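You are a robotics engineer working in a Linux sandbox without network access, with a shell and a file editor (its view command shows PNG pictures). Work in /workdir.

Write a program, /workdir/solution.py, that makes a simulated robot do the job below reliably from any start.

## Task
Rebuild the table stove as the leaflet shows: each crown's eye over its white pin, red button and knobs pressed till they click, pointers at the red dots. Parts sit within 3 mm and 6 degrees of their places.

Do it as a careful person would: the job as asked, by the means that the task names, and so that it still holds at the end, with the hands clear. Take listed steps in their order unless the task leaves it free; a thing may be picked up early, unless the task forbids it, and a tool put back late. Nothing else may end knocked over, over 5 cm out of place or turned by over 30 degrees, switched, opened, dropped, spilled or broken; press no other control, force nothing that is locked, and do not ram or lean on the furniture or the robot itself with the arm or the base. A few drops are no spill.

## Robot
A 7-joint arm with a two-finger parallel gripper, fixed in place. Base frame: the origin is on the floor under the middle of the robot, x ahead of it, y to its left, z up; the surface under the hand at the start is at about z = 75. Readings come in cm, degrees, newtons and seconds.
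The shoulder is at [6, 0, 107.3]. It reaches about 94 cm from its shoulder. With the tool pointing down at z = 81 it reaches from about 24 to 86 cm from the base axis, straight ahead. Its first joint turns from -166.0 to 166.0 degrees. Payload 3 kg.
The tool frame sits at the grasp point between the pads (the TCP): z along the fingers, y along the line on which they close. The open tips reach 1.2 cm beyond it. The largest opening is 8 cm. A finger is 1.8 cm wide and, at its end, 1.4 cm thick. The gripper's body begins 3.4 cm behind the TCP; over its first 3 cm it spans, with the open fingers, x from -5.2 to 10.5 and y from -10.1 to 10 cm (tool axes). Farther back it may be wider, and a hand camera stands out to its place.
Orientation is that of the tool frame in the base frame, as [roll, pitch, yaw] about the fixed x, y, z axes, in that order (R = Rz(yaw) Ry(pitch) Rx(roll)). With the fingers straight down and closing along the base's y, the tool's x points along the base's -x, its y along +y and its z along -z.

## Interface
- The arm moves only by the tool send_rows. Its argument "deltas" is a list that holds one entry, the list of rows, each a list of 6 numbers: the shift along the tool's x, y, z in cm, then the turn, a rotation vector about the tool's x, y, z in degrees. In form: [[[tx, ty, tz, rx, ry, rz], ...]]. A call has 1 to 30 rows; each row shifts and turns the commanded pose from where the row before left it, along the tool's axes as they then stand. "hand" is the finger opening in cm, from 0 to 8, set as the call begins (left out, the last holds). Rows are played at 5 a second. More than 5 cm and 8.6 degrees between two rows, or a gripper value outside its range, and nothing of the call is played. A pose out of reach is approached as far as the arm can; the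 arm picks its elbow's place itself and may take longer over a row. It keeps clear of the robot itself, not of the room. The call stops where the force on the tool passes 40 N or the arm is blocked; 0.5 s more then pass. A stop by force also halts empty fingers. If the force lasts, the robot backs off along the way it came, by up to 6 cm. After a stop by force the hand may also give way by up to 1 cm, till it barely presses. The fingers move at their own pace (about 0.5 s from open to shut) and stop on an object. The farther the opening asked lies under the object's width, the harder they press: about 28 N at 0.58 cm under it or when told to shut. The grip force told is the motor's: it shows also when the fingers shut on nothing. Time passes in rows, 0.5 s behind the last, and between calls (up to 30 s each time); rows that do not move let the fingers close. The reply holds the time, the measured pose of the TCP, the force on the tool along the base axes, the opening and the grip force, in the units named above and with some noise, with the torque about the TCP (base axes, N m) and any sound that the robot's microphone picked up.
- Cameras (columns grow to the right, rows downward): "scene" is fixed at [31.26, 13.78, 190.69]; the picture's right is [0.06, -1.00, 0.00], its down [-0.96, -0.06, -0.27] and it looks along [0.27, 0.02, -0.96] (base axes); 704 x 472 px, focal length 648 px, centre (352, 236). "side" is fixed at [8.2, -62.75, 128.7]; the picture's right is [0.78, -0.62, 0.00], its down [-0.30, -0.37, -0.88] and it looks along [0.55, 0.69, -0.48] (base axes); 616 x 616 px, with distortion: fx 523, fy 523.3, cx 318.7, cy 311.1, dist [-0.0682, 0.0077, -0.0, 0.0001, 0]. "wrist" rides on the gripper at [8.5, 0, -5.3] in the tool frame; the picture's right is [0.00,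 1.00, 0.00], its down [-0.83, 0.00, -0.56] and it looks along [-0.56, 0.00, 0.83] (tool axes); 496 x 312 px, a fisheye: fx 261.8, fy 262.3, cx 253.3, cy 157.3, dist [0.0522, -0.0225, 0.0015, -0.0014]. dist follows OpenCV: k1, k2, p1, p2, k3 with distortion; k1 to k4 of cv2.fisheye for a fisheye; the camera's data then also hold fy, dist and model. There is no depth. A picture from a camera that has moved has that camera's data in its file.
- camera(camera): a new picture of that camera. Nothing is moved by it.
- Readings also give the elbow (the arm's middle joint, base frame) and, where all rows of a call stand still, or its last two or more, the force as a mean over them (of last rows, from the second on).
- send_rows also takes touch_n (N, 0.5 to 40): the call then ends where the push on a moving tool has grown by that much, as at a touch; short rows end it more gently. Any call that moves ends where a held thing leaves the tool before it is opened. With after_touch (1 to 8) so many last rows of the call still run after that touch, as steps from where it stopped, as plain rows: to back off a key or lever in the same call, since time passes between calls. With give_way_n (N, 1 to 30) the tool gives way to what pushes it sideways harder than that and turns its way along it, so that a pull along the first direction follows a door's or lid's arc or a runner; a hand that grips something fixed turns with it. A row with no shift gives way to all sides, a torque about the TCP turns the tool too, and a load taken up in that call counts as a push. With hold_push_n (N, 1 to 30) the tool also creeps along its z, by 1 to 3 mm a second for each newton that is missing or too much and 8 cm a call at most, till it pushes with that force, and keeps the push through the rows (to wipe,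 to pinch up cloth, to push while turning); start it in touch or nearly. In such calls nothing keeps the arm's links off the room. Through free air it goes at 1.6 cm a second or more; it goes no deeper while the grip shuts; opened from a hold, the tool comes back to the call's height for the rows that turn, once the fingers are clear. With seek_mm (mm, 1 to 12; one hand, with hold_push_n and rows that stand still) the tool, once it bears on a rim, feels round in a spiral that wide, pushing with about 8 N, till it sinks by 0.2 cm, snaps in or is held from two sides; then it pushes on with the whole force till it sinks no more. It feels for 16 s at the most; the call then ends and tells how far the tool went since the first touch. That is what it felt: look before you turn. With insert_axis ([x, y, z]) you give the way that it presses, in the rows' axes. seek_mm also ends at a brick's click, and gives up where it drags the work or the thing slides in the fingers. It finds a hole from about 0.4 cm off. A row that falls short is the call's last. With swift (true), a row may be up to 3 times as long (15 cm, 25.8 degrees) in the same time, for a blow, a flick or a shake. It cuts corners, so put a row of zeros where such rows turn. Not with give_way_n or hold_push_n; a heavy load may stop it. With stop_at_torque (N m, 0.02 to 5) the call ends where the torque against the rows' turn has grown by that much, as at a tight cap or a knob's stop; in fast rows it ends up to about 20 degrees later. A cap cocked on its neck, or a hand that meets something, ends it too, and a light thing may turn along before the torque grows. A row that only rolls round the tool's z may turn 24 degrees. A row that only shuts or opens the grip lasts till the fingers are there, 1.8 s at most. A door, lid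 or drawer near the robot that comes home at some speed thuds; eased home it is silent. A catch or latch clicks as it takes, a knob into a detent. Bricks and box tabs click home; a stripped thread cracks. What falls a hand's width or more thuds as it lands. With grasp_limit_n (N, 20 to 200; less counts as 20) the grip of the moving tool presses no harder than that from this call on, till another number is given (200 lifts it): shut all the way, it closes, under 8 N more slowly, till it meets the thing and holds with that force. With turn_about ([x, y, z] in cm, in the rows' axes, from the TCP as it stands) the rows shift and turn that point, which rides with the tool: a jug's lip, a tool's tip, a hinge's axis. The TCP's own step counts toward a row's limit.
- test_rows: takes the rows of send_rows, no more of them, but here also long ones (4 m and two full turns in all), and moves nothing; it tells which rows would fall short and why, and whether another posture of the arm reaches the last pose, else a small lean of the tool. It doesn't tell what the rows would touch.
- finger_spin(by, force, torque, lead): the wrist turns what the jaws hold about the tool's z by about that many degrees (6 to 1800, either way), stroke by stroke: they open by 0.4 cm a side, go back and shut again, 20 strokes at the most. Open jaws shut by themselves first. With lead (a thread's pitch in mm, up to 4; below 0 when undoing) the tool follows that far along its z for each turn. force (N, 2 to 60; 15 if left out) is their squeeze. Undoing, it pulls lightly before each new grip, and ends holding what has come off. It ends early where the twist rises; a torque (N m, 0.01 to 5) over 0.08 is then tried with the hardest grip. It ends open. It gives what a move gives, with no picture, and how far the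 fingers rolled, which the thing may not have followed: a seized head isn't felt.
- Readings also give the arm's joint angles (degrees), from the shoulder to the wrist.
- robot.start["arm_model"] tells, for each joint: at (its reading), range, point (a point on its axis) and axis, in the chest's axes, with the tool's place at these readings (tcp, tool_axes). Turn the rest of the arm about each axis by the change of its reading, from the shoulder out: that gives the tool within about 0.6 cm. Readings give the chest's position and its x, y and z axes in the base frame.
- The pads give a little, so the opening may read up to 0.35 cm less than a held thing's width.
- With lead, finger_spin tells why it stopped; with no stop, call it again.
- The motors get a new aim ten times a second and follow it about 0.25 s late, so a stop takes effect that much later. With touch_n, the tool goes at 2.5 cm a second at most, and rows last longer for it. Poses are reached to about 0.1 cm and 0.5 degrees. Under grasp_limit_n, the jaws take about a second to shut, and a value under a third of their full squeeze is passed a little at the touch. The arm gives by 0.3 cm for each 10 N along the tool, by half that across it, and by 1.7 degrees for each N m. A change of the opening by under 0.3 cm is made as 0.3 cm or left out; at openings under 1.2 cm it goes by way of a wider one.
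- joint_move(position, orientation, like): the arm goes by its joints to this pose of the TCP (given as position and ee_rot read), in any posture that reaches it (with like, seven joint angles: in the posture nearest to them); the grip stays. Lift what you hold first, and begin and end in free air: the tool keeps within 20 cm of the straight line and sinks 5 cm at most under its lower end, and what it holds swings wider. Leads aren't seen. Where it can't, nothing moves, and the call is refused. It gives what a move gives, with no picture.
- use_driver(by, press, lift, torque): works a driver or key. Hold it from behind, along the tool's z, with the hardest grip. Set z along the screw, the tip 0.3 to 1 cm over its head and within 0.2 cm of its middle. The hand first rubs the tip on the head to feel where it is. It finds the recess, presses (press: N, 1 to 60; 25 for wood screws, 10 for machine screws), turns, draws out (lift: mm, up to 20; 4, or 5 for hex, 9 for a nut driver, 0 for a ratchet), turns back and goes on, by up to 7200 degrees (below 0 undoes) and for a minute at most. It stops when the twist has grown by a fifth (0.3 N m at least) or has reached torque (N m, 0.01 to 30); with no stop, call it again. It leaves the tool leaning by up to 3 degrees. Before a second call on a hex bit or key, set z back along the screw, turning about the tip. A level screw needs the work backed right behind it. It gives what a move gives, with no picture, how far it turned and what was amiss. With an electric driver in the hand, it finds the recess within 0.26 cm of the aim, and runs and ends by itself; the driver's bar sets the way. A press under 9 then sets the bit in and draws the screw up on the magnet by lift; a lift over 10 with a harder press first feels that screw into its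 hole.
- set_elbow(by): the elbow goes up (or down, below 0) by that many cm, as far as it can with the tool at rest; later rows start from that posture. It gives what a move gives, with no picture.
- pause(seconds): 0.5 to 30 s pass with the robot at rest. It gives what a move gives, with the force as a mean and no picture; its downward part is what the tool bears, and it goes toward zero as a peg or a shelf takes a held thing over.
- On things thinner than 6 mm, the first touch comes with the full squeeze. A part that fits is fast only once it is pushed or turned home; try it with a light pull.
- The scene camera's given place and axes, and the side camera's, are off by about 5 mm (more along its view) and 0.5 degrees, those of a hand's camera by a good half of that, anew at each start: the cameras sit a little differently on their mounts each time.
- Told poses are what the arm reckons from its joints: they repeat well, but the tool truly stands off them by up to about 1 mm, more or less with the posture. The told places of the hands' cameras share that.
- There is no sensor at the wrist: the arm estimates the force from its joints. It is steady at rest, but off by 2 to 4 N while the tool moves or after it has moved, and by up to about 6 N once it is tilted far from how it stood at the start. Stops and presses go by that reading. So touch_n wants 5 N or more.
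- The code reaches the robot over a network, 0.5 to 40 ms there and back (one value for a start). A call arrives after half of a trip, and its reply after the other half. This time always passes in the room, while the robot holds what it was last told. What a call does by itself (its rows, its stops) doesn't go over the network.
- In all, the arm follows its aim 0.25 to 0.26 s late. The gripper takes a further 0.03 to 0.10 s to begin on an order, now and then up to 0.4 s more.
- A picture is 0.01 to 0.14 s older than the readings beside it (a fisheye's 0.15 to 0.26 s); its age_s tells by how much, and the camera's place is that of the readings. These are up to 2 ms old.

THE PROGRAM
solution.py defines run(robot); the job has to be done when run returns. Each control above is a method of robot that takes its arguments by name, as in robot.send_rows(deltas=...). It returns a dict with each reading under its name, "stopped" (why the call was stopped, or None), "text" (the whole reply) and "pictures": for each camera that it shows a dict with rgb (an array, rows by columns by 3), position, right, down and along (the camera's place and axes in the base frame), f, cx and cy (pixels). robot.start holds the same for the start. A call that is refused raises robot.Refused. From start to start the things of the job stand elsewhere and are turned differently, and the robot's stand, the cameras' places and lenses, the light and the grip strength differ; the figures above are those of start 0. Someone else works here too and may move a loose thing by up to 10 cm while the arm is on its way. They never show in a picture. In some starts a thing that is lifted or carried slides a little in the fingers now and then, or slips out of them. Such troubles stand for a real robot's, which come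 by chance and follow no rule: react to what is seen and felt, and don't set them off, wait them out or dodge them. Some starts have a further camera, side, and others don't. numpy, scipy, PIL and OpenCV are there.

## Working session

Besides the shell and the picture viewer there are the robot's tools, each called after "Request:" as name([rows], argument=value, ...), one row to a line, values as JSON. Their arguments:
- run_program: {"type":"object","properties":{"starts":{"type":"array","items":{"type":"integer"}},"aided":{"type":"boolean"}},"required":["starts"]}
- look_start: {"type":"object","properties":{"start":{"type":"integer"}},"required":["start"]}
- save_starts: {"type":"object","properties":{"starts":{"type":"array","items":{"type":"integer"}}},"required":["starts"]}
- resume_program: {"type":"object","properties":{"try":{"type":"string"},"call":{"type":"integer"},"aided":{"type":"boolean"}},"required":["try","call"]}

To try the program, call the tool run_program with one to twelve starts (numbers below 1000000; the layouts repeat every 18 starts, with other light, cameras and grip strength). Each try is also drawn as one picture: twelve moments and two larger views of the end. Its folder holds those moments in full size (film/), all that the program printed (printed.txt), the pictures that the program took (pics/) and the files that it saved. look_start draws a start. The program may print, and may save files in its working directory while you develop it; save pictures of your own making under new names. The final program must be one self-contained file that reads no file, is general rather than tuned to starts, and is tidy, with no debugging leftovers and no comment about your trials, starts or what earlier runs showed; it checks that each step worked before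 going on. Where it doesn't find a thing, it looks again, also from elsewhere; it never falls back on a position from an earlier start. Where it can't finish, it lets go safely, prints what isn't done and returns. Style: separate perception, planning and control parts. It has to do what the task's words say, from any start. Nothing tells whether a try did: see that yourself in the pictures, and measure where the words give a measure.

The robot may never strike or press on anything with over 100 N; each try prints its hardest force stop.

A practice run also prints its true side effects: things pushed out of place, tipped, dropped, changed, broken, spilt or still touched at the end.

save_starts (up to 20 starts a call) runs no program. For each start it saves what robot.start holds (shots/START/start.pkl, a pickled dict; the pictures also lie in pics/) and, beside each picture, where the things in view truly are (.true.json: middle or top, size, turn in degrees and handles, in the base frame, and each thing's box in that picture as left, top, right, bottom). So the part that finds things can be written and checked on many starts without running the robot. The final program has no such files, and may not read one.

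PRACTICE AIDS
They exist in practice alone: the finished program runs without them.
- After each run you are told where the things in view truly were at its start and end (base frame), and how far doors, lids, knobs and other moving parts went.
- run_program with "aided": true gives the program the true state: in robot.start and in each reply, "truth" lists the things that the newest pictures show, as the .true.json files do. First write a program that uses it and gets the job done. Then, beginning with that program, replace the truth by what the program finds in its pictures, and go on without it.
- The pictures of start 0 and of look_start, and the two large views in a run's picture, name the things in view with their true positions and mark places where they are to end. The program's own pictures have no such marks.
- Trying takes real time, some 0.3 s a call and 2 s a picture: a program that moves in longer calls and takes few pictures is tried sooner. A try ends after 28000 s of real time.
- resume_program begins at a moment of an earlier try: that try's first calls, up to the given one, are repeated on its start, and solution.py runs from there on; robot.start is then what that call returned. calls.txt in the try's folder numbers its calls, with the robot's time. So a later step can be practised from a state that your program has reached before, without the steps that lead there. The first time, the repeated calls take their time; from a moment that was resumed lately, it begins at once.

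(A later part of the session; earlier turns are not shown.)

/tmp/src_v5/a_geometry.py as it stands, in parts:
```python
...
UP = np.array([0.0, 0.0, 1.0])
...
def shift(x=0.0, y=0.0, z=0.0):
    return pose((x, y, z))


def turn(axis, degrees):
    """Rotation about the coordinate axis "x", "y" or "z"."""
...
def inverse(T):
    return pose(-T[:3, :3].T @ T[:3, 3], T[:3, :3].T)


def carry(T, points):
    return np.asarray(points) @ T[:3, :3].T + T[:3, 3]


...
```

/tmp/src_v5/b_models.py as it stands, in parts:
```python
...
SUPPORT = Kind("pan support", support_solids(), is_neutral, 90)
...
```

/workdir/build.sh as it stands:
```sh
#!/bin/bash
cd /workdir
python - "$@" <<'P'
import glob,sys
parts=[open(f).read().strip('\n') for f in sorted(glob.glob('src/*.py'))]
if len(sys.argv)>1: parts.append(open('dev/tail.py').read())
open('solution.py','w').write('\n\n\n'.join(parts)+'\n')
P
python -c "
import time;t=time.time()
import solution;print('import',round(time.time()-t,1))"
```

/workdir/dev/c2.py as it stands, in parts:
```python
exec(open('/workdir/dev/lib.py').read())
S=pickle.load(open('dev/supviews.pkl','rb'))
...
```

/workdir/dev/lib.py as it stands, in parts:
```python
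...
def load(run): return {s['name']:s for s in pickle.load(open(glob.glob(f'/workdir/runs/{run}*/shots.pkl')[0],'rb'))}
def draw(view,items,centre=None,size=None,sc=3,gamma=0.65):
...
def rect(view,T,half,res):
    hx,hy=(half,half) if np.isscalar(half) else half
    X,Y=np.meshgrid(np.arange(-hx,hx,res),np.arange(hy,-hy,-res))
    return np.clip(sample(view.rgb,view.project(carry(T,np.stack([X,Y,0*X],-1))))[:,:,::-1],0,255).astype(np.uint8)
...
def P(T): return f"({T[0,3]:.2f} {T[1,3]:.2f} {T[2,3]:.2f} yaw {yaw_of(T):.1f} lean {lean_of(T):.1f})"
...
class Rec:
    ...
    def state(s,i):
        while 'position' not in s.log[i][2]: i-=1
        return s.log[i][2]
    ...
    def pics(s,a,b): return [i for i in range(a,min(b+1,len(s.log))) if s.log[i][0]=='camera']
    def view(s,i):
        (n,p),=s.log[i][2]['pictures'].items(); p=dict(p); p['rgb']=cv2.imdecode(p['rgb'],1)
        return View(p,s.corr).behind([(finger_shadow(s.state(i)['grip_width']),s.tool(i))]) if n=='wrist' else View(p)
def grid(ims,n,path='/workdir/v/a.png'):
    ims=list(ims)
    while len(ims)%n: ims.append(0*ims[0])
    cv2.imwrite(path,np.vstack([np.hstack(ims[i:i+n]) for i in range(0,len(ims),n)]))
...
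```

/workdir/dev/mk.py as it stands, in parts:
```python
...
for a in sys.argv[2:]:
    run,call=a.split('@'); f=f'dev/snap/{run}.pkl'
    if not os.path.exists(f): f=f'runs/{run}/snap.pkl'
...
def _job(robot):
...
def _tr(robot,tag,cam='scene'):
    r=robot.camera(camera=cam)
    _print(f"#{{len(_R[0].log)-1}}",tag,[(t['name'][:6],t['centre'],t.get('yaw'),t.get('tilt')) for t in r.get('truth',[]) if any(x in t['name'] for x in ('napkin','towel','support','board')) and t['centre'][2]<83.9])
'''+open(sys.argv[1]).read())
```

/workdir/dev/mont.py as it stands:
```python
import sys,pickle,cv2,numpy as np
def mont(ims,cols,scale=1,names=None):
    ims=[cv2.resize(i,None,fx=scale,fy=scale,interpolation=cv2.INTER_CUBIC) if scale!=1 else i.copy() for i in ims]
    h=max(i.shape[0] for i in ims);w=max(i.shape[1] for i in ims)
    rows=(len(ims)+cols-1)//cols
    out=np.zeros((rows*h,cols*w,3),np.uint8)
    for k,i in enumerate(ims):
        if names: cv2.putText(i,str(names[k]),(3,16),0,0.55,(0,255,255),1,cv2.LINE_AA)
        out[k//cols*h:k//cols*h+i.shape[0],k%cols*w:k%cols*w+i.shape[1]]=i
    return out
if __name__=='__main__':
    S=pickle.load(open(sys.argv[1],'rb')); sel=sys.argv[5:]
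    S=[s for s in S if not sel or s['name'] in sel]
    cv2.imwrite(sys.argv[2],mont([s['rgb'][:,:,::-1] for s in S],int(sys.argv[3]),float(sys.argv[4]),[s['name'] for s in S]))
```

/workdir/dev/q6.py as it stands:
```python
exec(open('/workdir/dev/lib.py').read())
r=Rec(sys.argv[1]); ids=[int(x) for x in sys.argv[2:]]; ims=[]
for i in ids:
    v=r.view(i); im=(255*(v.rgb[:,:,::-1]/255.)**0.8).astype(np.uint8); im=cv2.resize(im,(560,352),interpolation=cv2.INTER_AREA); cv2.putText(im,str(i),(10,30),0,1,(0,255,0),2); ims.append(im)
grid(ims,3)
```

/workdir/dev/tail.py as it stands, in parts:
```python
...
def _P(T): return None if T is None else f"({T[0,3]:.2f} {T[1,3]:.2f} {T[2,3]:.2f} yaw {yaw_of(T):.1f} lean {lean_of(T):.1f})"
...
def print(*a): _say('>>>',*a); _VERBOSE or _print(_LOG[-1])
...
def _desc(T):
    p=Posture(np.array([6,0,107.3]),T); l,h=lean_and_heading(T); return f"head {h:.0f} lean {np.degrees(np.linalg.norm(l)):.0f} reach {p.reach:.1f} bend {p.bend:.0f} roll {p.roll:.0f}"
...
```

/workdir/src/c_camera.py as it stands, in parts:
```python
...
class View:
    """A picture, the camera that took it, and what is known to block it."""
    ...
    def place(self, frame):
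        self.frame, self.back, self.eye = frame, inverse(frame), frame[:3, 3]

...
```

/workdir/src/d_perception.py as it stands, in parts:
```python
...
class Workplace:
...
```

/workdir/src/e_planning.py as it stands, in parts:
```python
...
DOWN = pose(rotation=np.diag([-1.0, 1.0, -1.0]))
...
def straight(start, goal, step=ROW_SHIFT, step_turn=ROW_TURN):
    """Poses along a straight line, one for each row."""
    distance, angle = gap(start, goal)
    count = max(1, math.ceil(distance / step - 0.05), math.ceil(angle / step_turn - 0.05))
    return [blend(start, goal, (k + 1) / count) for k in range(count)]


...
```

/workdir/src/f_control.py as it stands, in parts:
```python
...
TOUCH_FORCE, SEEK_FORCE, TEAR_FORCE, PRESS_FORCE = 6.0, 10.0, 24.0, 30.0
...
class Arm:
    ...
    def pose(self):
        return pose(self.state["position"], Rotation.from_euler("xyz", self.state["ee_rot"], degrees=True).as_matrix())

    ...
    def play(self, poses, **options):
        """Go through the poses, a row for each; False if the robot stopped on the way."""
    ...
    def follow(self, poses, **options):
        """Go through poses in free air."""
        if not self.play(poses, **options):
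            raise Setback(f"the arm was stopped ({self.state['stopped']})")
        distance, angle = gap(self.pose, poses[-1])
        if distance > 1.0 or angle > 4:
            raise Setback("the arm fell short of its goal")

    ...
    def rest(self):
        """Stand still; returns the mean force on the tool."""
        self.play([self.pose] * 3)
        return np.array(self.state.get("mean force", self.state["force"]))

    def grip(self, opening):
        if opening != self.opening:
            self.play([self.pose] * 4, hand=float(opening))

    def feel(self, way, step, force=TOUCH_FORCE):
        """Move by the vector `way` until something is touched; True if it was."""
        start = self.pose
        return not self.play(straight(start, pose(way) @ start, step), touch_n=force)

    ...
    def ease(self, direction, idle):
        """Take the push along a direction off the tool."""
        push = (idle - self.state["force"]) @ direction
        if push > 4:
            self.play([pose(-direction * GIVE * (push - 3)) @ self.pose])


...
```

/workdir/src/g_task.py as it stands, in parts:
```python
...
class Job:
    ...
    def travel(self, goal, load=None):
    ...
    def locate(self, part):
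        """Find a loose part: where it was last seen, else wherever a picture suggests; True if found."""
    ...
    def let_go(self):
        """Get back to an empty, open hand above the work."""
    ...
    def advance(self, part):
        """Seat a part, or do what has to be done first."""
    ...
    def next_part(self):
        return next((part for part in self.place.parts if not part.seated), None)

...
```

View /workdir/v/a.png

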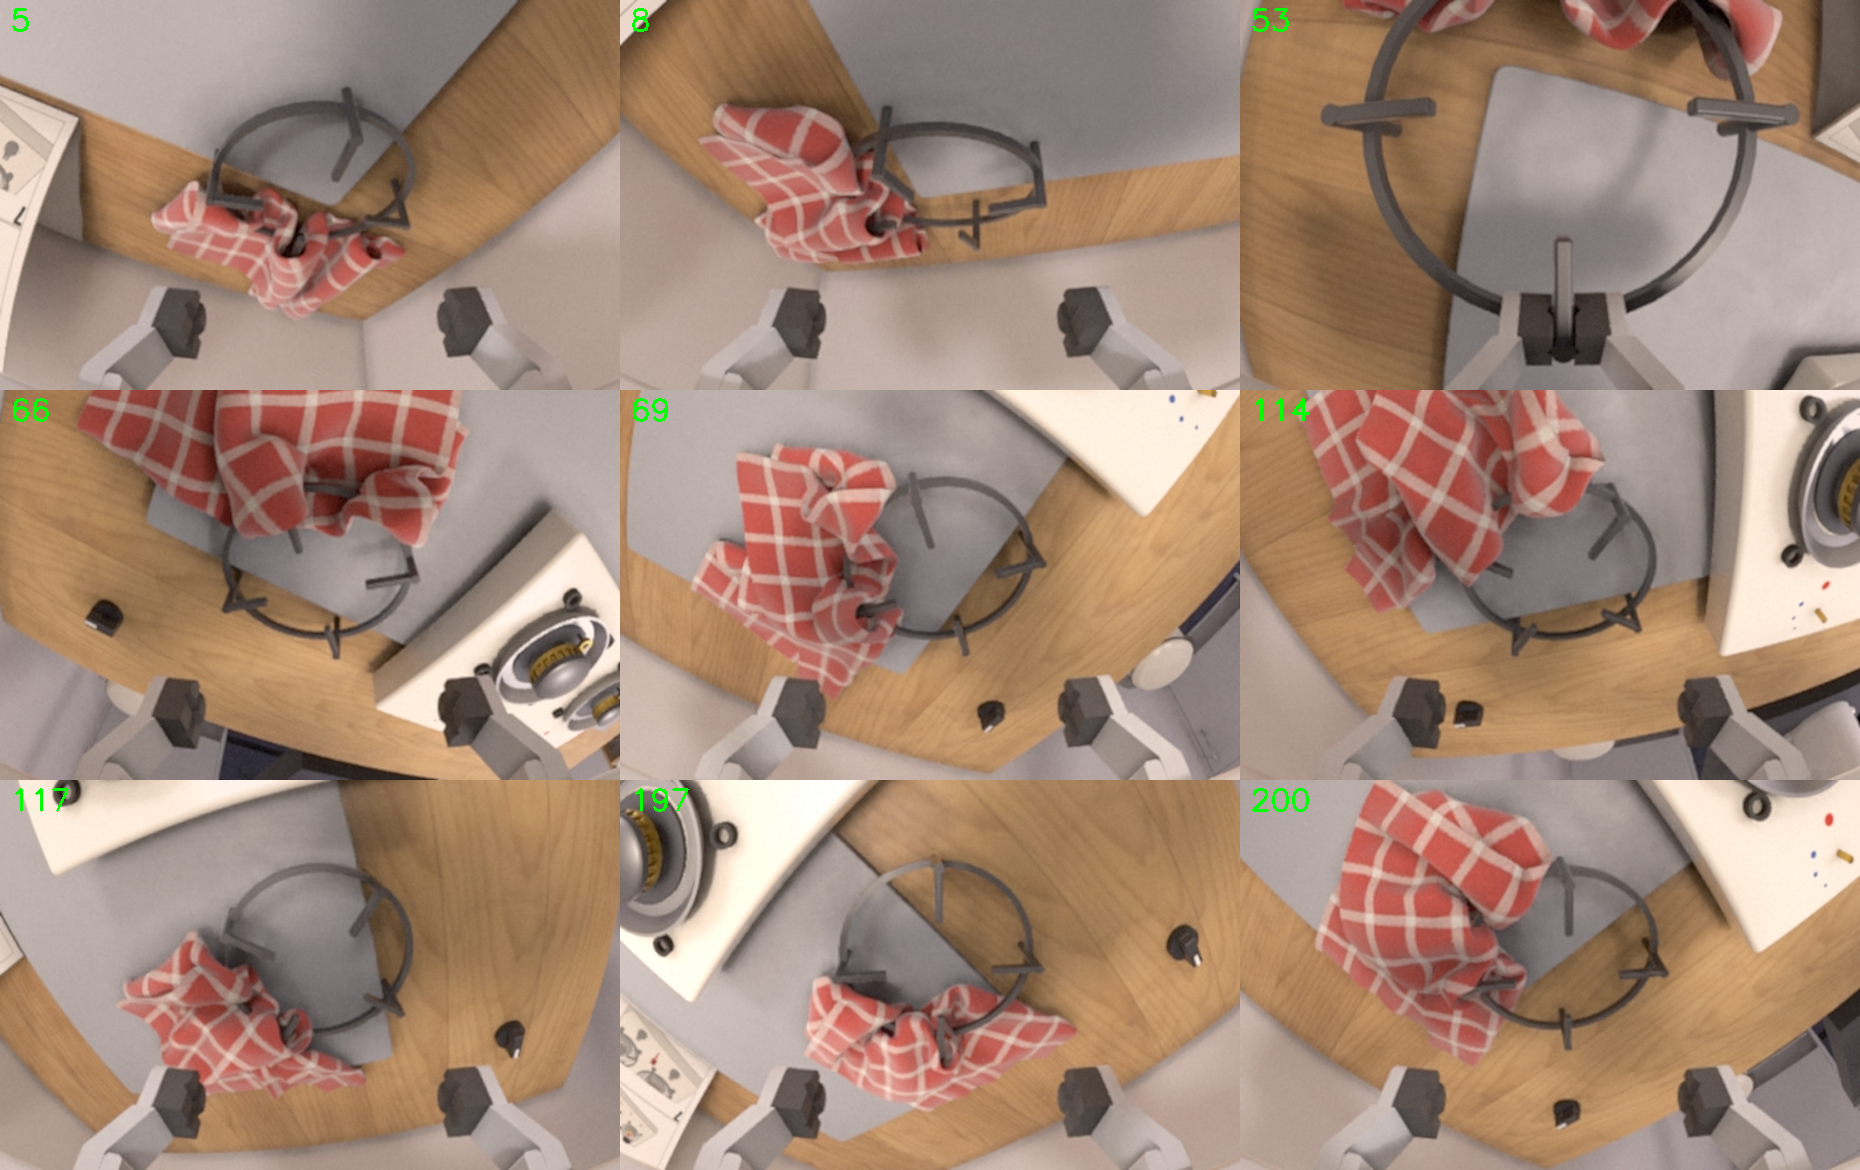

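```bash
cd /workdir && export OMP_NUM_THREADS=1 OPENBLAS_NUM_THREADS=1 && python - <<'P'
exec(open('/workdir/dev/lib.py').read())
ims=[]
for run in ('029_start7','029_start15','029_start2'):
    S=pickle.load(open(f'dev/snap/{run}.pkl','rb')); s=S[max(S)] if 0 else S[min(S)]
    r=Rec(run); i=[k for k in r.pics(0,60) if 'scene' in r.log[k][2]['pictures']][-1]
    p=dict(r.log[i][2]['pictures']['scene']); p['rgb']=cv2.imdecode(p['rgb'],1); v=View(p,s['corr']['scene'])
    B=s['board']; print(run,P(B))
    im=rect(v,B@shift(0,-5,-1.2),(70,50),0.2).copy()
    for y in (-50,-45,-40,-35,30,35,40): cv2.line(im,(0,int((45-y)/0.2)),(700,int((45-y)/0.2)),(0,255,0),1); cv2.putText(im,str(y),(0,int((45-y)/0.2)),0,0.4,(0,255,0),1)
    for x in (-60,-55,55,60): cv2.line(im,(int((70+x)/0.2),0),(int((70+x)/0.2),500),(0,255,0),1)
    c=carry(inverse(B),(6,0,0)); print(c)
    ims.append(im)
grid(ims,2)
P
```

```text
029_start7 (65.61 11.18 76.18 yaw -90.1 lean 0.0)
[ 11.25711159 -59.5912712  -76.18284132]
029_start15 (65.61 20.96 76.19 yaw -89.8 lean 0.0)
[ 20.75425273 -59.68145553 -76.19070986]
029_start2 (70.49 16.07 76.17 yaw -89.9 lean 0.0)
[ 15.95095987 -64.52272842 -76.17391651]
```

View /workdir/v/a.png

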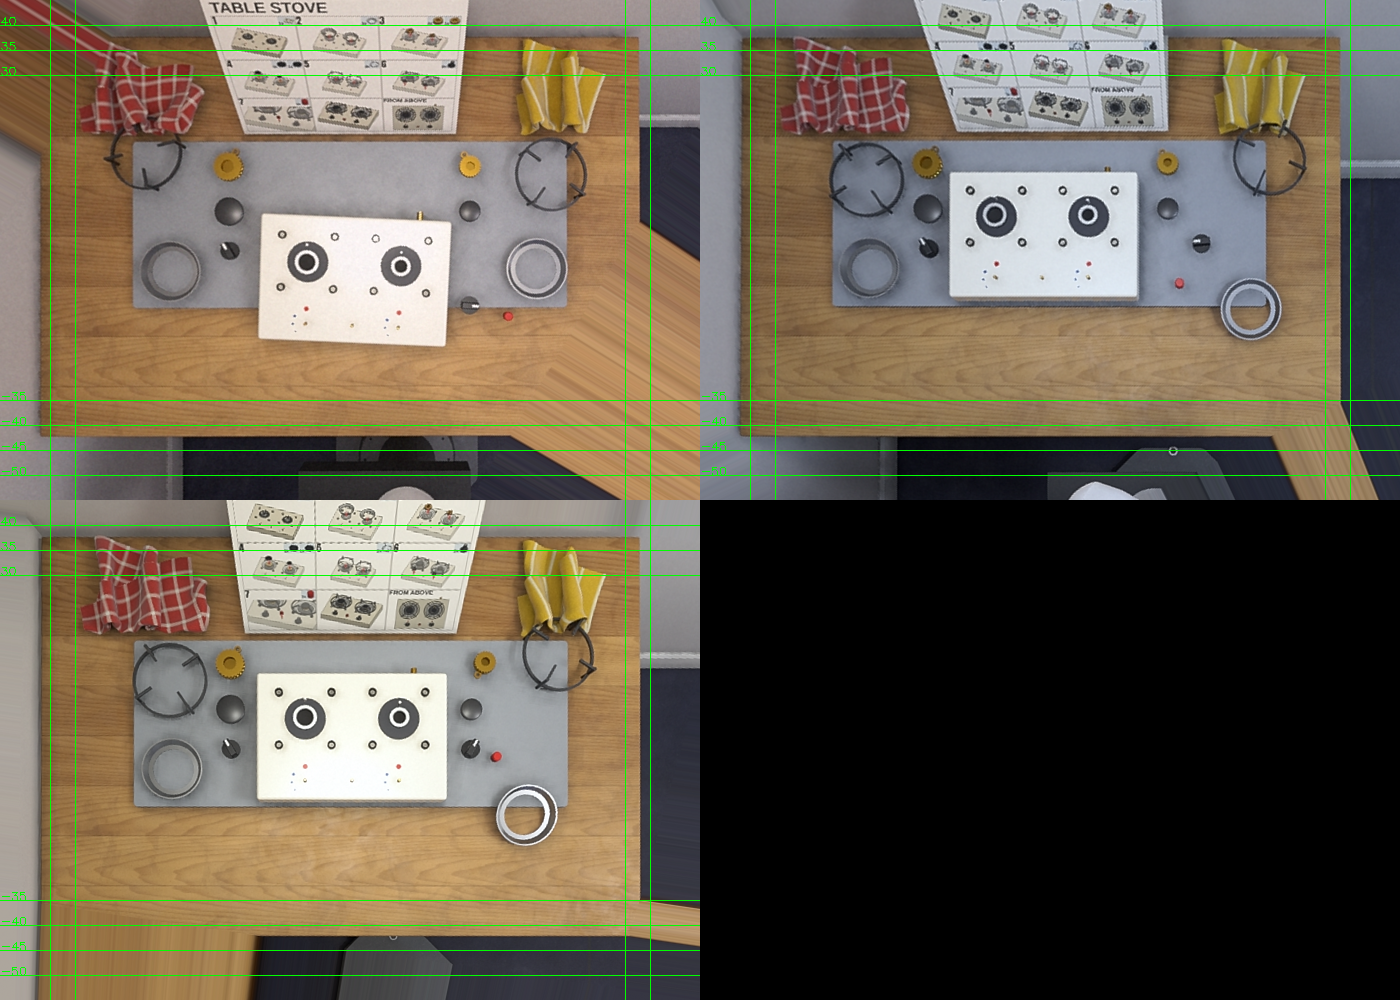

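```bash
cd /workdir && export OMP_NUM_THREADS=1 OPENBLAS_NUM_THREADS=1 && cat > dev/x5.py <<'P'
def anchorage(workplace, home):
    side = np.sign(carry(inverse(workplace.board), home)[0])
    return workplace.board @ shift(side*34, -38.2, -1.2-0.92) @ turn("x", 10.7)
def _pull(self, part, cloth):
    robot=self.arm.robot; arm=self.arm; B=self.place.board; away=B[:3,1]
    back=inverse(B); (x, y, _), centre = carry(back, cloth).T, carry(back, part.middle)
    beyond = min(centre[1] + SUPPORT.radius + 9, np.percentile(y, 75))
    pinch=B @ shift(np.median(x[np.abs(y - beyond) < 2]), beyond, 0) @ turn("z", 90) @ DOWN; _print(_P(pinch),_desc(pinch))
    arm.grip(6.0)
    self.travel(shift(z=7) @ pinch)
    idle = arm.rest()
    arm.feel(-UP * 7.5, 0.3, TOUCH_FORCE + 1)
    arm.ease(-UP, idle)
    arm.grip(0.0); _tr(robot,f'shut {arm.width}','wrist')
    start = shift(z=0.4) @ arm.pose; idle=arm.rest()
    pull = [pose(away * far+UP*np.interp(far,(1,4),(0,1.2))) @ start @ turn("z", -np.interp(far, (1, 4), (0, 170))) for far in [0,.5,*np.linspace(1,4,23),*np.arange(4.3, 22, 0.3)]]
    for k in range(0,len(pull),5):
        ok=arm.play(pull[k:k+5],touch_n=36); _tr(robot,f'{k} w{arm.width} {np.round(arm.state["force"]-idle,1)} {np.round(arm.pose[:3,3],1)} {arm.state["stopped"]}','wrist' if k%10 else 'scene')
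        if not ok: break
    raise KeyError
Job.pull_cloth_off=_pull
def _run(robot):
    j=_job(robot); part=j.next_part(); _tr(robot,'start')
    for n in range(3):
        if not part.on_cloth and j.cloth_home is None and n: break
        try: j.advance(part)
        except Setback as e: print(e); j.let_go()
        except KeyError: break
        _tr(robot,f'step {n}')
P
sed -i "s/and t\['centre'\]\[2\]<83.9\])/and t['centre'][2]<83.9 and not (t['name'][0]=='r' and abs(t['centre'][1]+28.6)<1)])/" dev/mk.py
python dev/mk.py dev/x5.py 029_start15@269 029_start2@386 029_start7@253
```

```text
(no output)
```

Request:
resume_program(try="029_start7", call=253, aided=true)

```text
start 7: the program ran to its end; ended at 519 s after 75 calls; force stops 0; side effects: linen towel was pushed out of place; picture: runs/037_start7/film.png
truly, at the start (base frame, cm): cream table stove middle [55.6, 9.8, 79.5], turned -93.0 degrees; steel drip ring middle [56.5, 46.0, 76.9], turned -90.0 degrees; large brass crown middle [77.4, 34.4, 77.2], turned -115.0 degrees; large black burner lid middle [68.2, 34.6, 76.9], turned -90.0 degrees; round pan support middle [79.6, 50.6, 78.0], turned -122.0 degrees; steel drip ring middle [56.9, -25.7, 76.9], turned 89.0 degrees; small brass crown middle [77.4, -12.4, 77.2], turned -65.0 degrees; small black burner lid middle [68.2, -12.6, 76.9], turned -90.0 degrees; round pan support middle [75.3, -28.6, 78.0], turned -81.0 degrees; black stove knob middle [60.5, 34.6, 77.4], turned -60.0 degrees; black stove knob middle [49.7, -12.6, 77.4], turned 176.0 degrees; red spark button middle [47.5, -20.3, 75.9], turned 180.0 degrees
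truly, at the end (base frame, cm): cream table stove middle [55.6, 9.8, 79.5], turned -93.0 degrees; steel drip ring middle [58.1, 18.4, 82.1], turned 168.0 degrees; large brass crown middle [58.6, 18.4, 83.0], turned -93.0 degrees; large black burner lid middle [58.1, 18.5, 84.0], turned -8.0 degrees; round pan support middle [26.9, 45.1, 76.4], turned -91.0 degrees; steel drip ring middle [57.4, 0.8, 82.1], turned 171.0 degrees; small brass crown middle [57.9, 0.8, 83.0], turned -91.0 degrees; small black burner lid middle [57.4, 0.8, 84.0], turned -26.0 degrees; round pan support middle [75.3, -28.6, 78.0], turned -81.0 degrees; black stove knob middle [60.5, 34.6, 77.4], turned -60.0 degrees; black stove knob middle [49.7, -12.6, 77.4], turned 176.0 degrees; red spark button middle [47.5, -20.3, 75.9], turned 180.0 degrees; red tea towel middle [34.8, 51.5, 76.1], its own corners [[34.2, 43.9, 75.4], [48.0, 56.2, 75.4], [35.1, 66.0, 75.1], [42.2, 42.3, 76.0]], 31% lying open; grey stove board middle [65.7, 11.0, 75.6], turned -90.0 degrees
state 029_start7@253
#1 start [('round ', [79.6, 50.6, 78.0], -122.0, 7), ('grey s', [65.7, 11.0, 75.6], -90.0, 0)]
#34 step 0 [('round ', [26.9, 45.1, 76.4], -91.0, 13), ('red te', [34.8, 51.5, 76.1], None, None)]
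#59 t497 >>> the cloth is not to be seen
#60 step 1 [('round ', [26.9, 45.1, 76.4], -91.0, 13), ('grey s', [65.7, 11.0, 75.6], -90.0, 0), ('red te', [34.8, 51.5, 76.1], None, None)]
#74 t519 >>> the cloth is not to be seen
#75 step 2 [('round ', [26.9, 45.1, 76.4], -91.0, 13), ('red te', [34.8, 51.5, 76.1], None, None), ('grey s', [65.7, 11.0, 75.6], -90.0, 0)]
```

```bash
cd /workdir && export OMP_NUM_THREADS=1 OPENBLAS_NUM_THREADS=1 && grep -v "  fit in\|  refit\|turn in\|is_home" runs/037_start7/log.txt | cut -c1-190 | sed -n 1,60p;  python dev/q6.py 037_start7 $(python - <<'P'
exec(open('/workdir/dev/lib.py').read())
r=Rec('037_start7'); print(*r.pics(34,60)[:9])
P
)
```

```text
#8 t402   identify 2 views score 0.57 marks 0.57 (79.41 50.47 75.73 yaw 57.8 lean 7.1)
#8 t402 examine left pan support at [79.7 51.1 77.1] -> True (79.41 50.47 75.73 yaw 57.8 lean 7.1)
#14 t409 look_at_cloth [91.1 53.  76.7] area 346 home None
#14 t409 plan_grasp left pan support cost 1.0 [4.74 4.74 4.16 | -11.8 28.4 43.9] head -166 lean 25 reach 69.0 bend 36 roll -138
#26 t426 find_in_hand score 0.77 change [0.00 0.03 0.04 | 0.2 -0.3 -0.1] width 0.67
#31 t441    ! stopped in row 16: the force on the tool changed by as much  None [21.94, 40.35, 77.31] [-2.5, -1.3, -2.4] 0.67 
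#33 t444 advance ==== left pan support False
#42 t454   identify 2 views score 0.14 marks 0.42 (27.38 45.13 74.15 yaw -0.5 lean 13.6)
#42 t454   identify 2 views score 0.14 marks 0.42 (27.38 45.13 74.15 yaw 89.5 lean 13.7)
#42 t454 examine left pan support at [27.3 45.1 77. ] -> False (27.32 45.13 75.00 yaw -179.8 lean 0.0)
#45 t466 take_stock left pan support (27.50 45.05 74.90 yaw -0.5 lean 14.3); right pan support (75.27 -28.15 75.46 yaw 8.7 lean 7.5); left knob (60.49 34.73 76.20 yaw -56.9 lean 0.4); right 
#45 t466 candidates left pan support [[75.3, -28.4, 77.5], [27.0, 45.0, 76.9]]
#51 t486   identify 2 views score 0.74 marks 0.71 (75.33 -28.19 75.74 yaw 8.8 lean 7.1)
#51 t486 examine left pan support at [ 75.3 -28.4  77.5] -> True (75.33 -28.19 75.74 yaw 8.8 lean 7.1)
#59 t497 >>> the cloth is not to be seen
#66 t506   identify 2 views score 0.70 marks 0.65 (75.31 -28.18 75.75 yaw 8.8 lean 7.2)
#66 t506 examine left pan support at [ 75.4 -28.4  77.7] -> True (75.31 -28.18 75.75 yaw 8.8 lean 7.2)
#74 t519 >>> the cloth is not to be seen
#75 t519 cpu 22
```

View /workdir/v/a.png

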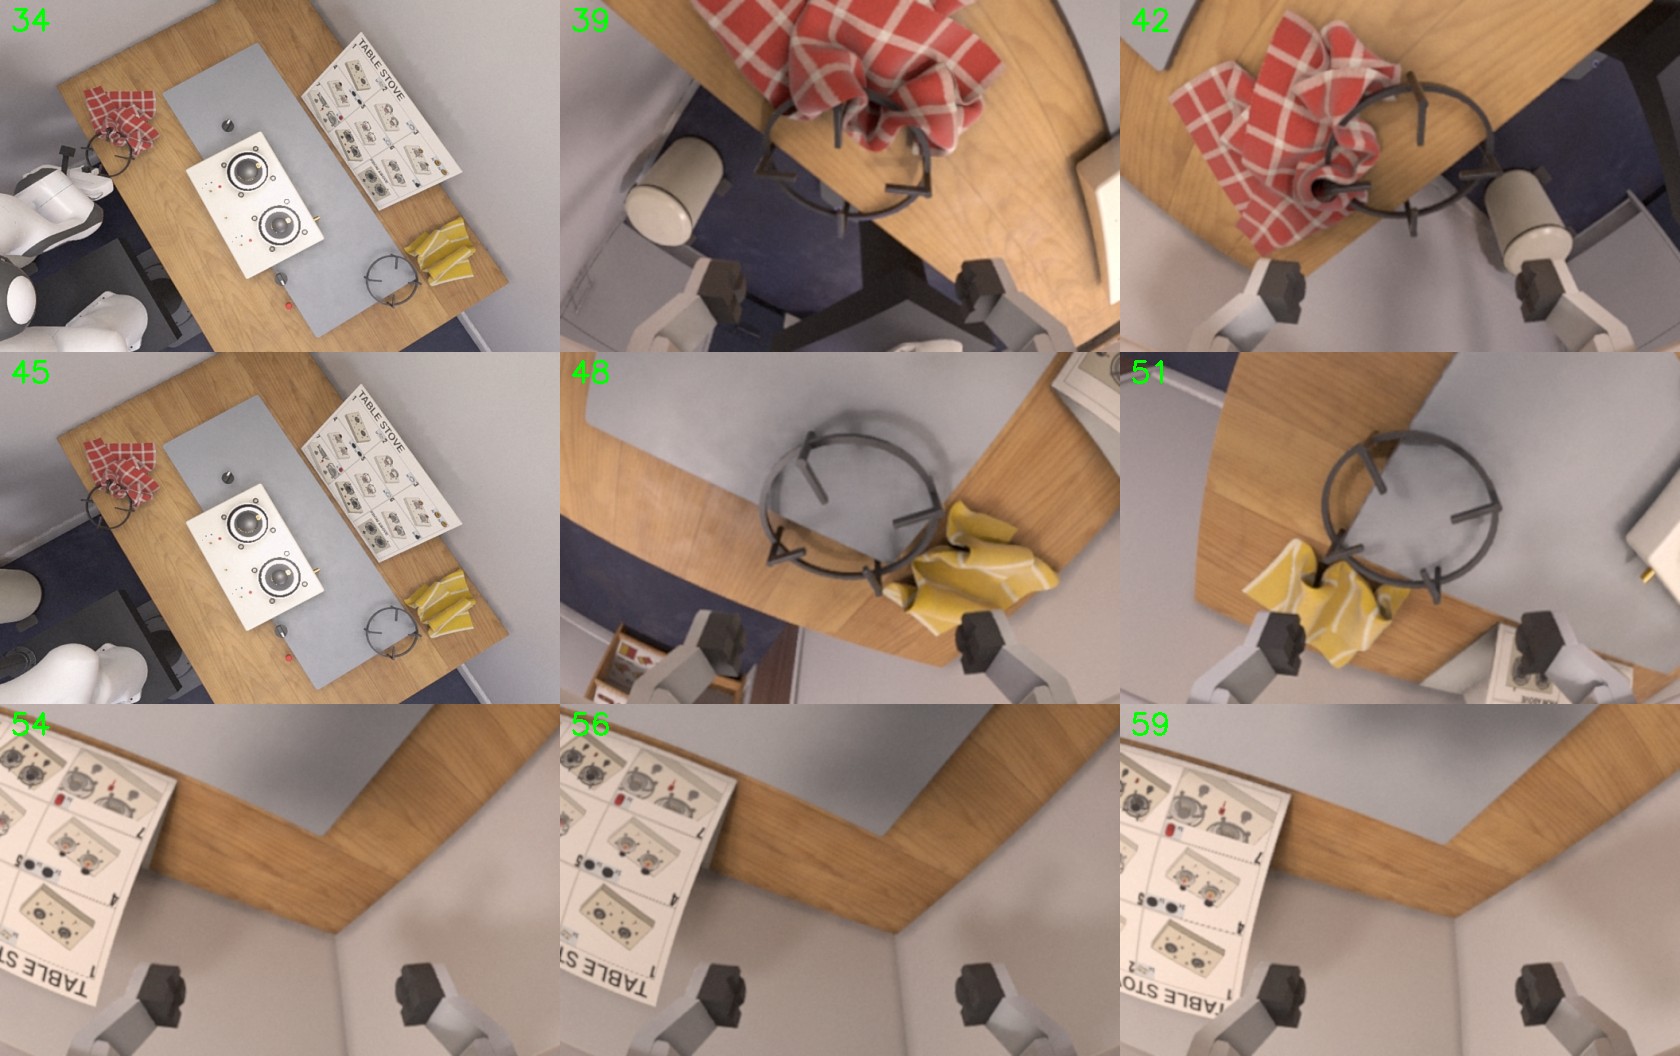

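```bash
cd /workdir && export OMP_NUM_THREADS=1 OPENBLAS_NUM_THREADS=1 && sed -i '1i Workplace.admits=lambda *a:1.0' dev/x5.py && python dev/mk.py dev/x5.py 029_start15@269 029_start2@386 029_start7@253
```

```text
(no output)
```

Request:
resume_program(try="029_start7", call=253, aided=true)

```text
start 7: the program ran to its end; ended at 518 s after 77 calls; force stops 1, the hardest at 43 N; side effects: linen towel was pushed out of place; linen towel is still touched; picture: runs/038_start7/film.png
truly, at the start (base frame, cm): cream table stove middle [55.6, 9.8, 79.5], turned -93.0 degrees; steel drip ring middle [56.5, 46.0, 76.9], turned -90.0 degrees; large brass crown middle [77.4, 34.4, 77.2], turned -115.0 degrees; large black burner lid middle [68.2, 34.6, 76.9], turned -90.0 degrees; round pan support middle [79.6, 50.6, 78.0], turned -122.0 degrees; steel drip ring middle [56.9, -25.7, 76.9], turned 89.0 degrees; small brass crown middle [77.4, -12.4, 77.2], turned -65.0 degrees; small black burner lid middle [68.2, -12.6, 76.9], turned -90.0 degrees; round pan support middle [75.3, -28.6, 78.0], turned -81.0 degrees; black stove knob middle [60.5, 34.6, 77.4], turned -60.0 degrees; black stove knob middle [49.7, -12.6, 77.4], turned 176.0 degrees; red spark button middle [47.5, -20.3, 75.9], turned 180.0 degrees
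truly, at the end (base frame, cm): cream table stove middle [55.6, 9.8, 79.5], turned -93.0 degrees; steel drip ring middle [58.1, 18.4, 82.1], turned 168.0 degrees; large brass crown middle [58.6, 18.4, 83.0], turned -93.0 degrees; large black burner lid middle [58.1, 18.5, 84.0], turned -8.0 degrees; round pan support middle [27.8, 45.2, 76.8], turned -90.0 degrees; steel drip ring middle [57.4, 0.8, 82.1], turned 171.0 degrees; small brass crown middle [57.9, 0.8, 83.0], turned -91.0 degrees; small black burner lid middle [57.4, 0.8, 84.0], turned -26.0 degrees; round pan support middle [75.3, -28.6, 78.0], turned -81.0 degrees; black stove knob middle [60.5, 34.6, 77.4], turned -60.0 degrees; black stove knob middle [49.7, -12.6, 77.4], turned 176.0 degrees; red spark button middle [47.5, -20.3, 75.9], turned 180.0 degrees; red tea towel middle [39.2, 50.7, 76.6], its own corners [[41.8, 47.1, 75.1], [45.3, 58.5, 75.8], [38.5, 63.1, 75.5], [47.1, 51.9, 79.3]], 20% lying open
state 029_start7@253
#1 start [('round ', [79.6, 50.6, 78.0], -122.0, 7), ('grey s', [65.7, 11.0, 75.6], -90.0, 0)]
#34 step 0 [('round ', [27.0, 45.0, 76.4], -91.0, 13), ('red te', [35.1, 51.6, 76.1], None, None)]
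(39.13 50.92 76.18 yaw -40.0 lean 180.0) head 0 lean 0 reach 53.0 bend 29 roll 57
#64 shut 0.47 [('round ', [27.0, 45.0, 76.4], -91.0, 13), ('red te', [35.3, 51.8, 76.1], None, None)]
#67 0 w0.47 [ 0.6 -0.5 -2.9] [40.4 50.9 77. ] None [('round ', [27.0, 45.0, 76.3], -91.0, 13), ('red te', [35.9, 51.7, 76.2], None, None)]
#69 5 w0.46 [ 0.4 -0.7 -3.2] [41.  50.9 77.4] None [('round ', [27.1, 44.9, 76.3], -92.0, 12), ('red te', [36.7, 51.3, 76.5], None, None)]
#71 10 w0.46 [-2.4 -0.8 -1.9] [41.7 50.9 77.6] None [('round ', [27.6, 45.1, 76.4], -90.0, 11), ('red te', [37.5, 51.0, 76.6], None, None)]
#73 15 w0.49 [-11.8   0.5  -2.4] [41.9 51.  77.9] None [('round ', [27.8, 45.2, 76.7], -90.0, 8), ('red te', [38.1, 51.0, 76.7], None, None)]
#75 20 w0.55 [-22.4   1.4  -1.2] [42.5 51.  78.1] None [('round ', [27.8, 45.2, 76.7], -90.0, 7), ('red te', [39.0, 50.7, 76.7], None, None)]
#77 25 w0.55 [-13.8   0.5  -1.8] [42.9 51.2 77.9] stopped in row 5: the force on the tool passed its limit at 43 N (the readings are from after the stop); the commanded pose is now the measured one [('round ', [27.8, 45.2, 76.8], -90.0, 7), ('red te', [39.2, 50.7, 76.6], None, None)]
```

```bash
cd /workdir && export OMP_NUM_THREADS=1 OPENBLAS_NUM_THREADS=1 && grep "find_in_hand\|examine\|>>>" runs/029_start7/log.txt | cut -c1-130 | sed -n 22,50p; python - <<'P'
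exec(open('/workdir/dev/lib.py').read())
ims=[]
for run,i,c,size in (('038_start7',42,(32,50,77),150),('038_start7',39,(32,50,77),170),('036_start7',69,(58,45,78),150),('036_start7',197,(58,45,78),150),('036_start7',5,(85,54,77),130),('036_start7',8,(85,54,77),130)):
    v=Rec(run).view(i); ims.append(cv2.resize(draw(v,[],c,size,4,0.6),(600,600),interpolation=cv2.INTER_CUBIC))
grid(ims,3)
P
```

```text
#204 t332 find_in_hand score 0.75 change [0.06 0.01 -0.11 | -0.2 0.8 0.0] width 5.47
#207 t334 find_in_hand score 0.78 change [-0.06 0.01 0.03 | -0.1 -0.1 -0.0] width 5.47
#224 t358 examine small lid at [ 68.2 -12.5  77. ] -> True (68.23 -12.48 76.15 yaw -135.8 lean 0.0)
#236 t372 find_in_hand score 0.82 change [0.03 0.00 0.06 | -0.3 0.3 0.1] width 4.07
#240 t377 find_in_hand score 0.71 change [0.15 0.02 -0.14 | -0.5 1.4 0.0] width 4.07
#244 t380 find_in_hand score 0.81 change [-0.01 0.02 -0.01 | 0.1 0.2 -0.3] width 4.07
#259 t400 examine left pan support at [79.7 51.1 77.1] -> True (79.41 50.46 75.75 yaw 57.8 lean 7.1)
#271 t422 find_in_hand score 0.77 change [0.00 0.05 -0.07 | 0.3 -0.1 -0.4] width 0.65
#277 t435 find_in_hand score 0.84 change [-0.02 -0.10 -0.05 | -1.8 6.8 2.9] width 0.65
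#281 t440 find_in_hand score 0.80 change [-0.05 -0.01 0.01 | 0.0 0.0 -0.1] width 0.65
#299 t465 >>> The left pan support: it does not sit right.
#306 t474 examine left pan support at [57.9 18.4 84. ] -> True (58.09 18.64 82.04 yaw -2.5 lean 7.2)
#347 t527 examine left drip ring at [58.2 18.5 82. ] -> False (58.20 18.47 81.27 yaw -92.6 lean 3.7)
#356 t556 examine left drip ring at [ 74.3 -26.2  77. ] -> False (58.78 19.32 81.53 yaw -0.2 lean 7.7)
#364 t570 examine left drip ring at [58.8 19.2 82.3] -> False (58.78 19.32 81.53 yaw -0.2 lean 7.7)
#372 t593 examine left drip ring at [ 78.3 -27.   76.9] -> False (58.71 19.37 81.51 yaw -0.2 lean 9.8)
#381 t608 examine left drip ring at [ 76.5 -28.2  77. ] -> False (58.71 19.37 81.51 yaw -0.2 lean 9.8)
#387 t618 examine left drip ring at [57.5 17.3 82.3] -> False (58.71 19.37 81.51 yaw -0.2 lean 9.8)
#396 t631 examine left drip ring at [48.3 -3.4 81.4] -> False (58.71 19.37 81.51 yaw -0.2 lean 9.8)
#405 t646 examine left drip ring at [63.2 45.  76.9] -> False (58.71 19.37 81.51 yaw -0.2 lean 9.8)
#411 t657 examine left drip ring at [ 54.  -12.7  76.9] -> False (58.71 19.37 81.51 yaw -0.2 lean 9.8)
#423 t678 examine left drip ring at [56.3 45.2 77. ] -> False (58.71 19.37 81.51 yaw -0.2 lean 9.8)
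#429 t686 examine left drip ring at [52.6 48.6 76.8] -> False (58.71 19.37 81.51 yaw -0.2 lean 9.8)
#448 t728 examine left drip ring at [ 52.4 -10.   81.7] -> False (58.71 19.37 81.51 yaw -0.2 lean 9.8)
#458 t752 >>> The left drip ring: it is not to be seen.
#467 t779 examine left drip ring at [ 74.2 -26.3  77. ] -> False (56.00 17.75 81.00 yaw -0.1 lean 14.7)
#473 t789 examine left drip ring at [56.2 17.7 81.8] -> False (56.00 17.75 81.00 yaw -0.1 lean 14.7)
#481 t816 examine left drip ring at [58.8 19.3 82.3] -> False (56.04 17.70 80.99 yaw -0.1 lean 15.1)
#487 t826 examine left drip ring at [ 78.3 -27.3  77. ] -> False (56.04 17.70 80.99 yaw -0.1 lean 15.1)
```

View /workdir/v/a.png

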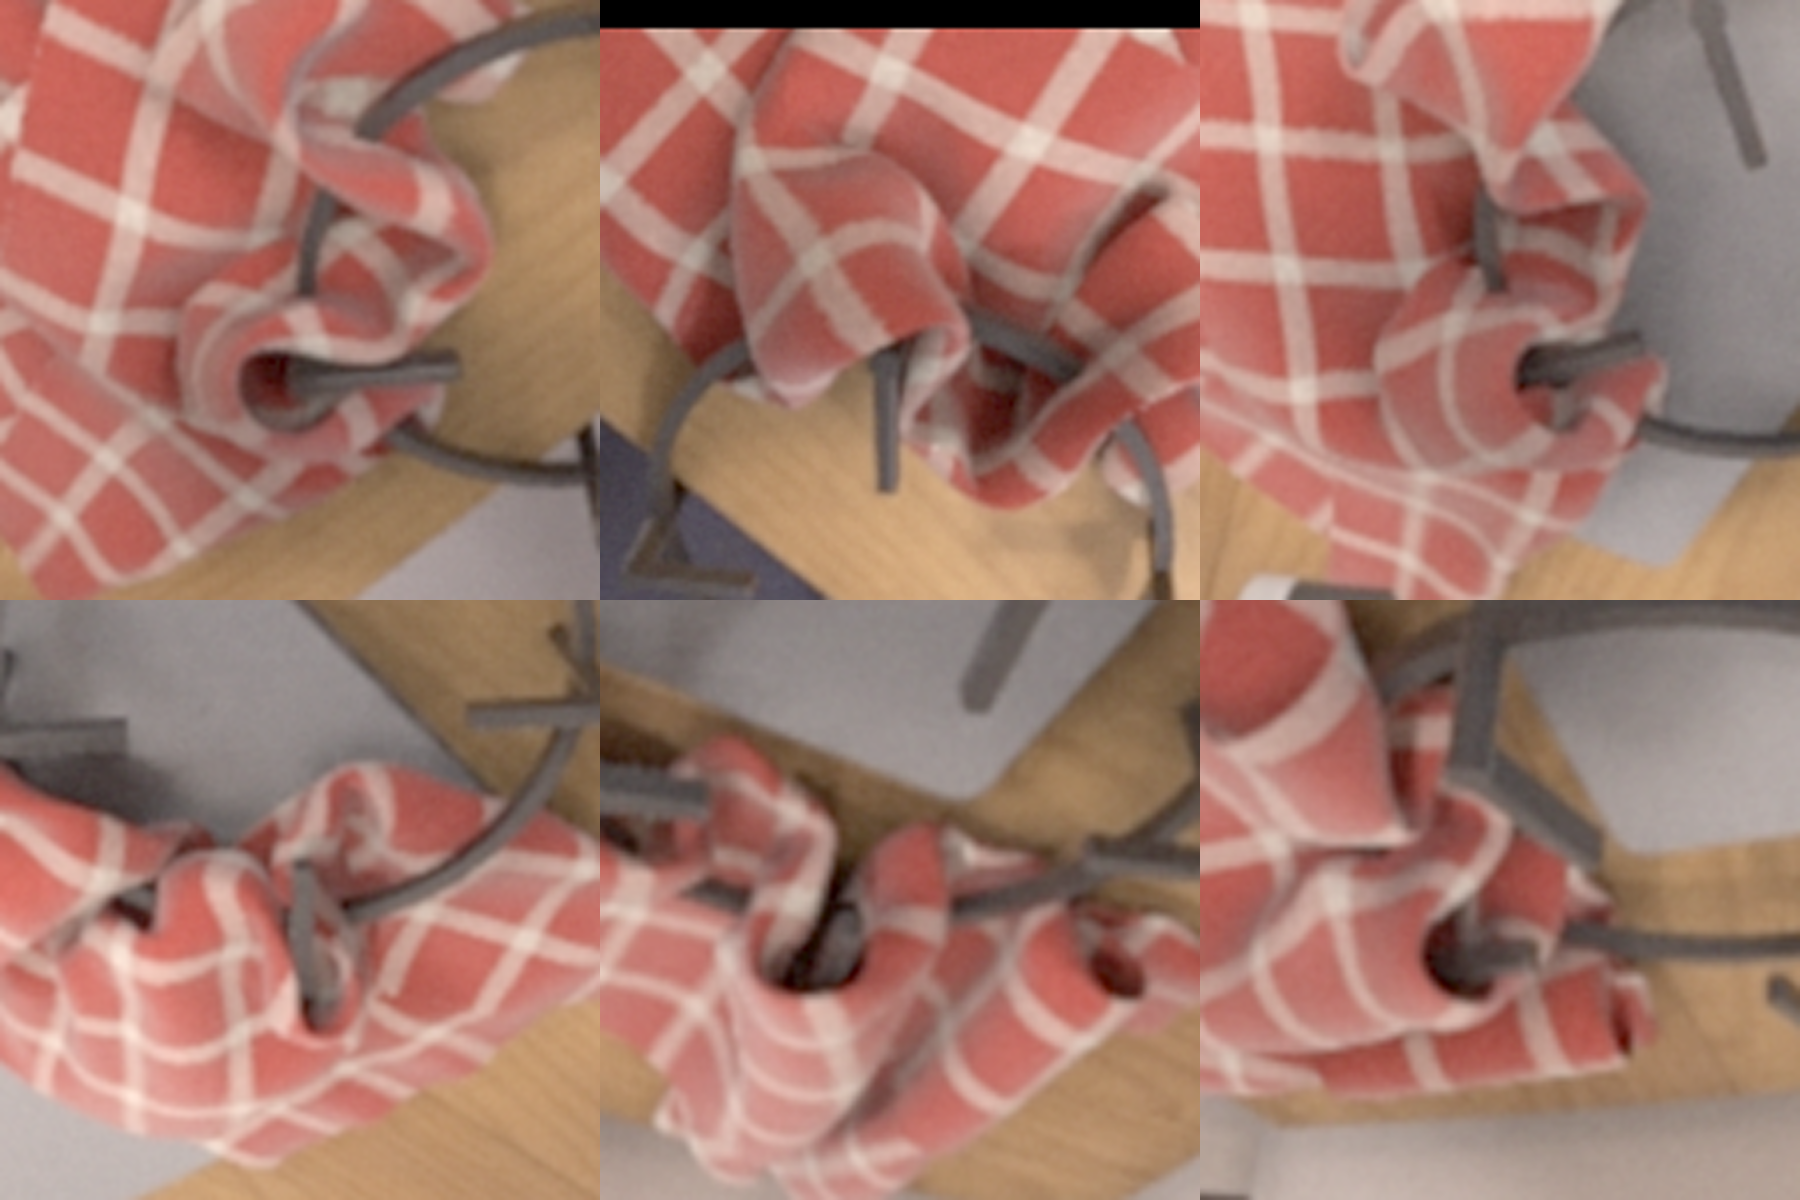

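```bash
cd /workdir && export OMP_NUM_THREADS=1 OPENBLAS_NUM_THREADS=1 && cat > dev/x5.py <<'P'
Workplace.admits=lambda *a:1.0
def anchorage(workplace, home):
    side = np.sign(carry(inverse(workplace.board), home)[0])
    return workplace.board @ shift(side*34, -38.2, -1.2-0.92) @ turn("x", 10.7)
_N=[0]
def _pull(self, part, cloth):
    robot=self.arm.robot; arm=self.arm; B=self.place.board; away=B[:3,1]
    back=inverse(B); (x, y, _), centre = carry(back, cloth).T, carry(back, part.middle)
    beyond = min(centre[1] + SUPPORT.radius + 5, np.percentile(y, 75)); q=(88,15,88,50)[_N[0]%4]; _N[0]+=1
    pinch=B @ shift(np.percentile(x[np.abs(y - beyond) < 2],q), beyond, 0) @ turn("z", 90) @ DOWN; _print(_P(pinch),_desc(pinch))
    arm.grip(6.0)
    self.travel(shift(z=7) @ pinch)
    idle = arm.rest()
    arm.feel(-UP * 7.5, 0.3, TOUCH_FORCE + 1)
    arm.ease(-UP, idle)
    arm.grip(0.0); _tr(robot,f'shut {arm.width}','wrist')
    start = shift(z=0.4) @ arm.pose; idle=arm.rest(); far=0; ang=0; out=[]
    for k in range(70):
        f=(idle-arm.state['force'])@away; out.append(f'{far:.1f}:{f:.0f}')
        step=float(np.clip((30-f)/60,-0.2,0.5)); far+=step
        if ang<165: ang+=float(np.clip(30-f,0,16))
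        wig=pose(B[:3,0]*(1.0*math.sin(k*1.3)*(ang>=165))+UP*(0.8*(ang>=165)*(1+math.sin(k*2.1))))
        goal=wig@pose(away*far)@start@turn('z',-ang)
        if not arm.play(straight(arm.pose,goal,0.6)): out.append('STOP'); far-=0.4
        if arm.empty or far>16: break
    _print(' '.join(out)); _tr(robot,f'w{arm.width} ang {ang}','scene')
    arm.play(straight(arm.pose,pose(-away*0.8)@arm.pose)); arm.grip(4); arm.follow(straight(arm.pose,shift(z=8)@arm.pose,2))
Job.pull_cloth_off=_pull
def _run(robot):
    j=_job(robot); part=j.next_part(); _tr(robot,'start')
    for n in range(4):
        if not part.on_cloth and n: break
        try: j.advance(part)
        except Setback as e: print(e); j.let_go()
        except KeyError: break
        _tr(robot,f'step {n}')
    j.locate(part)
P
python dev/mk.py dev/x5.py 029_start15@269 029_start2@386 029_start7@253
```

```text
(no output)
```

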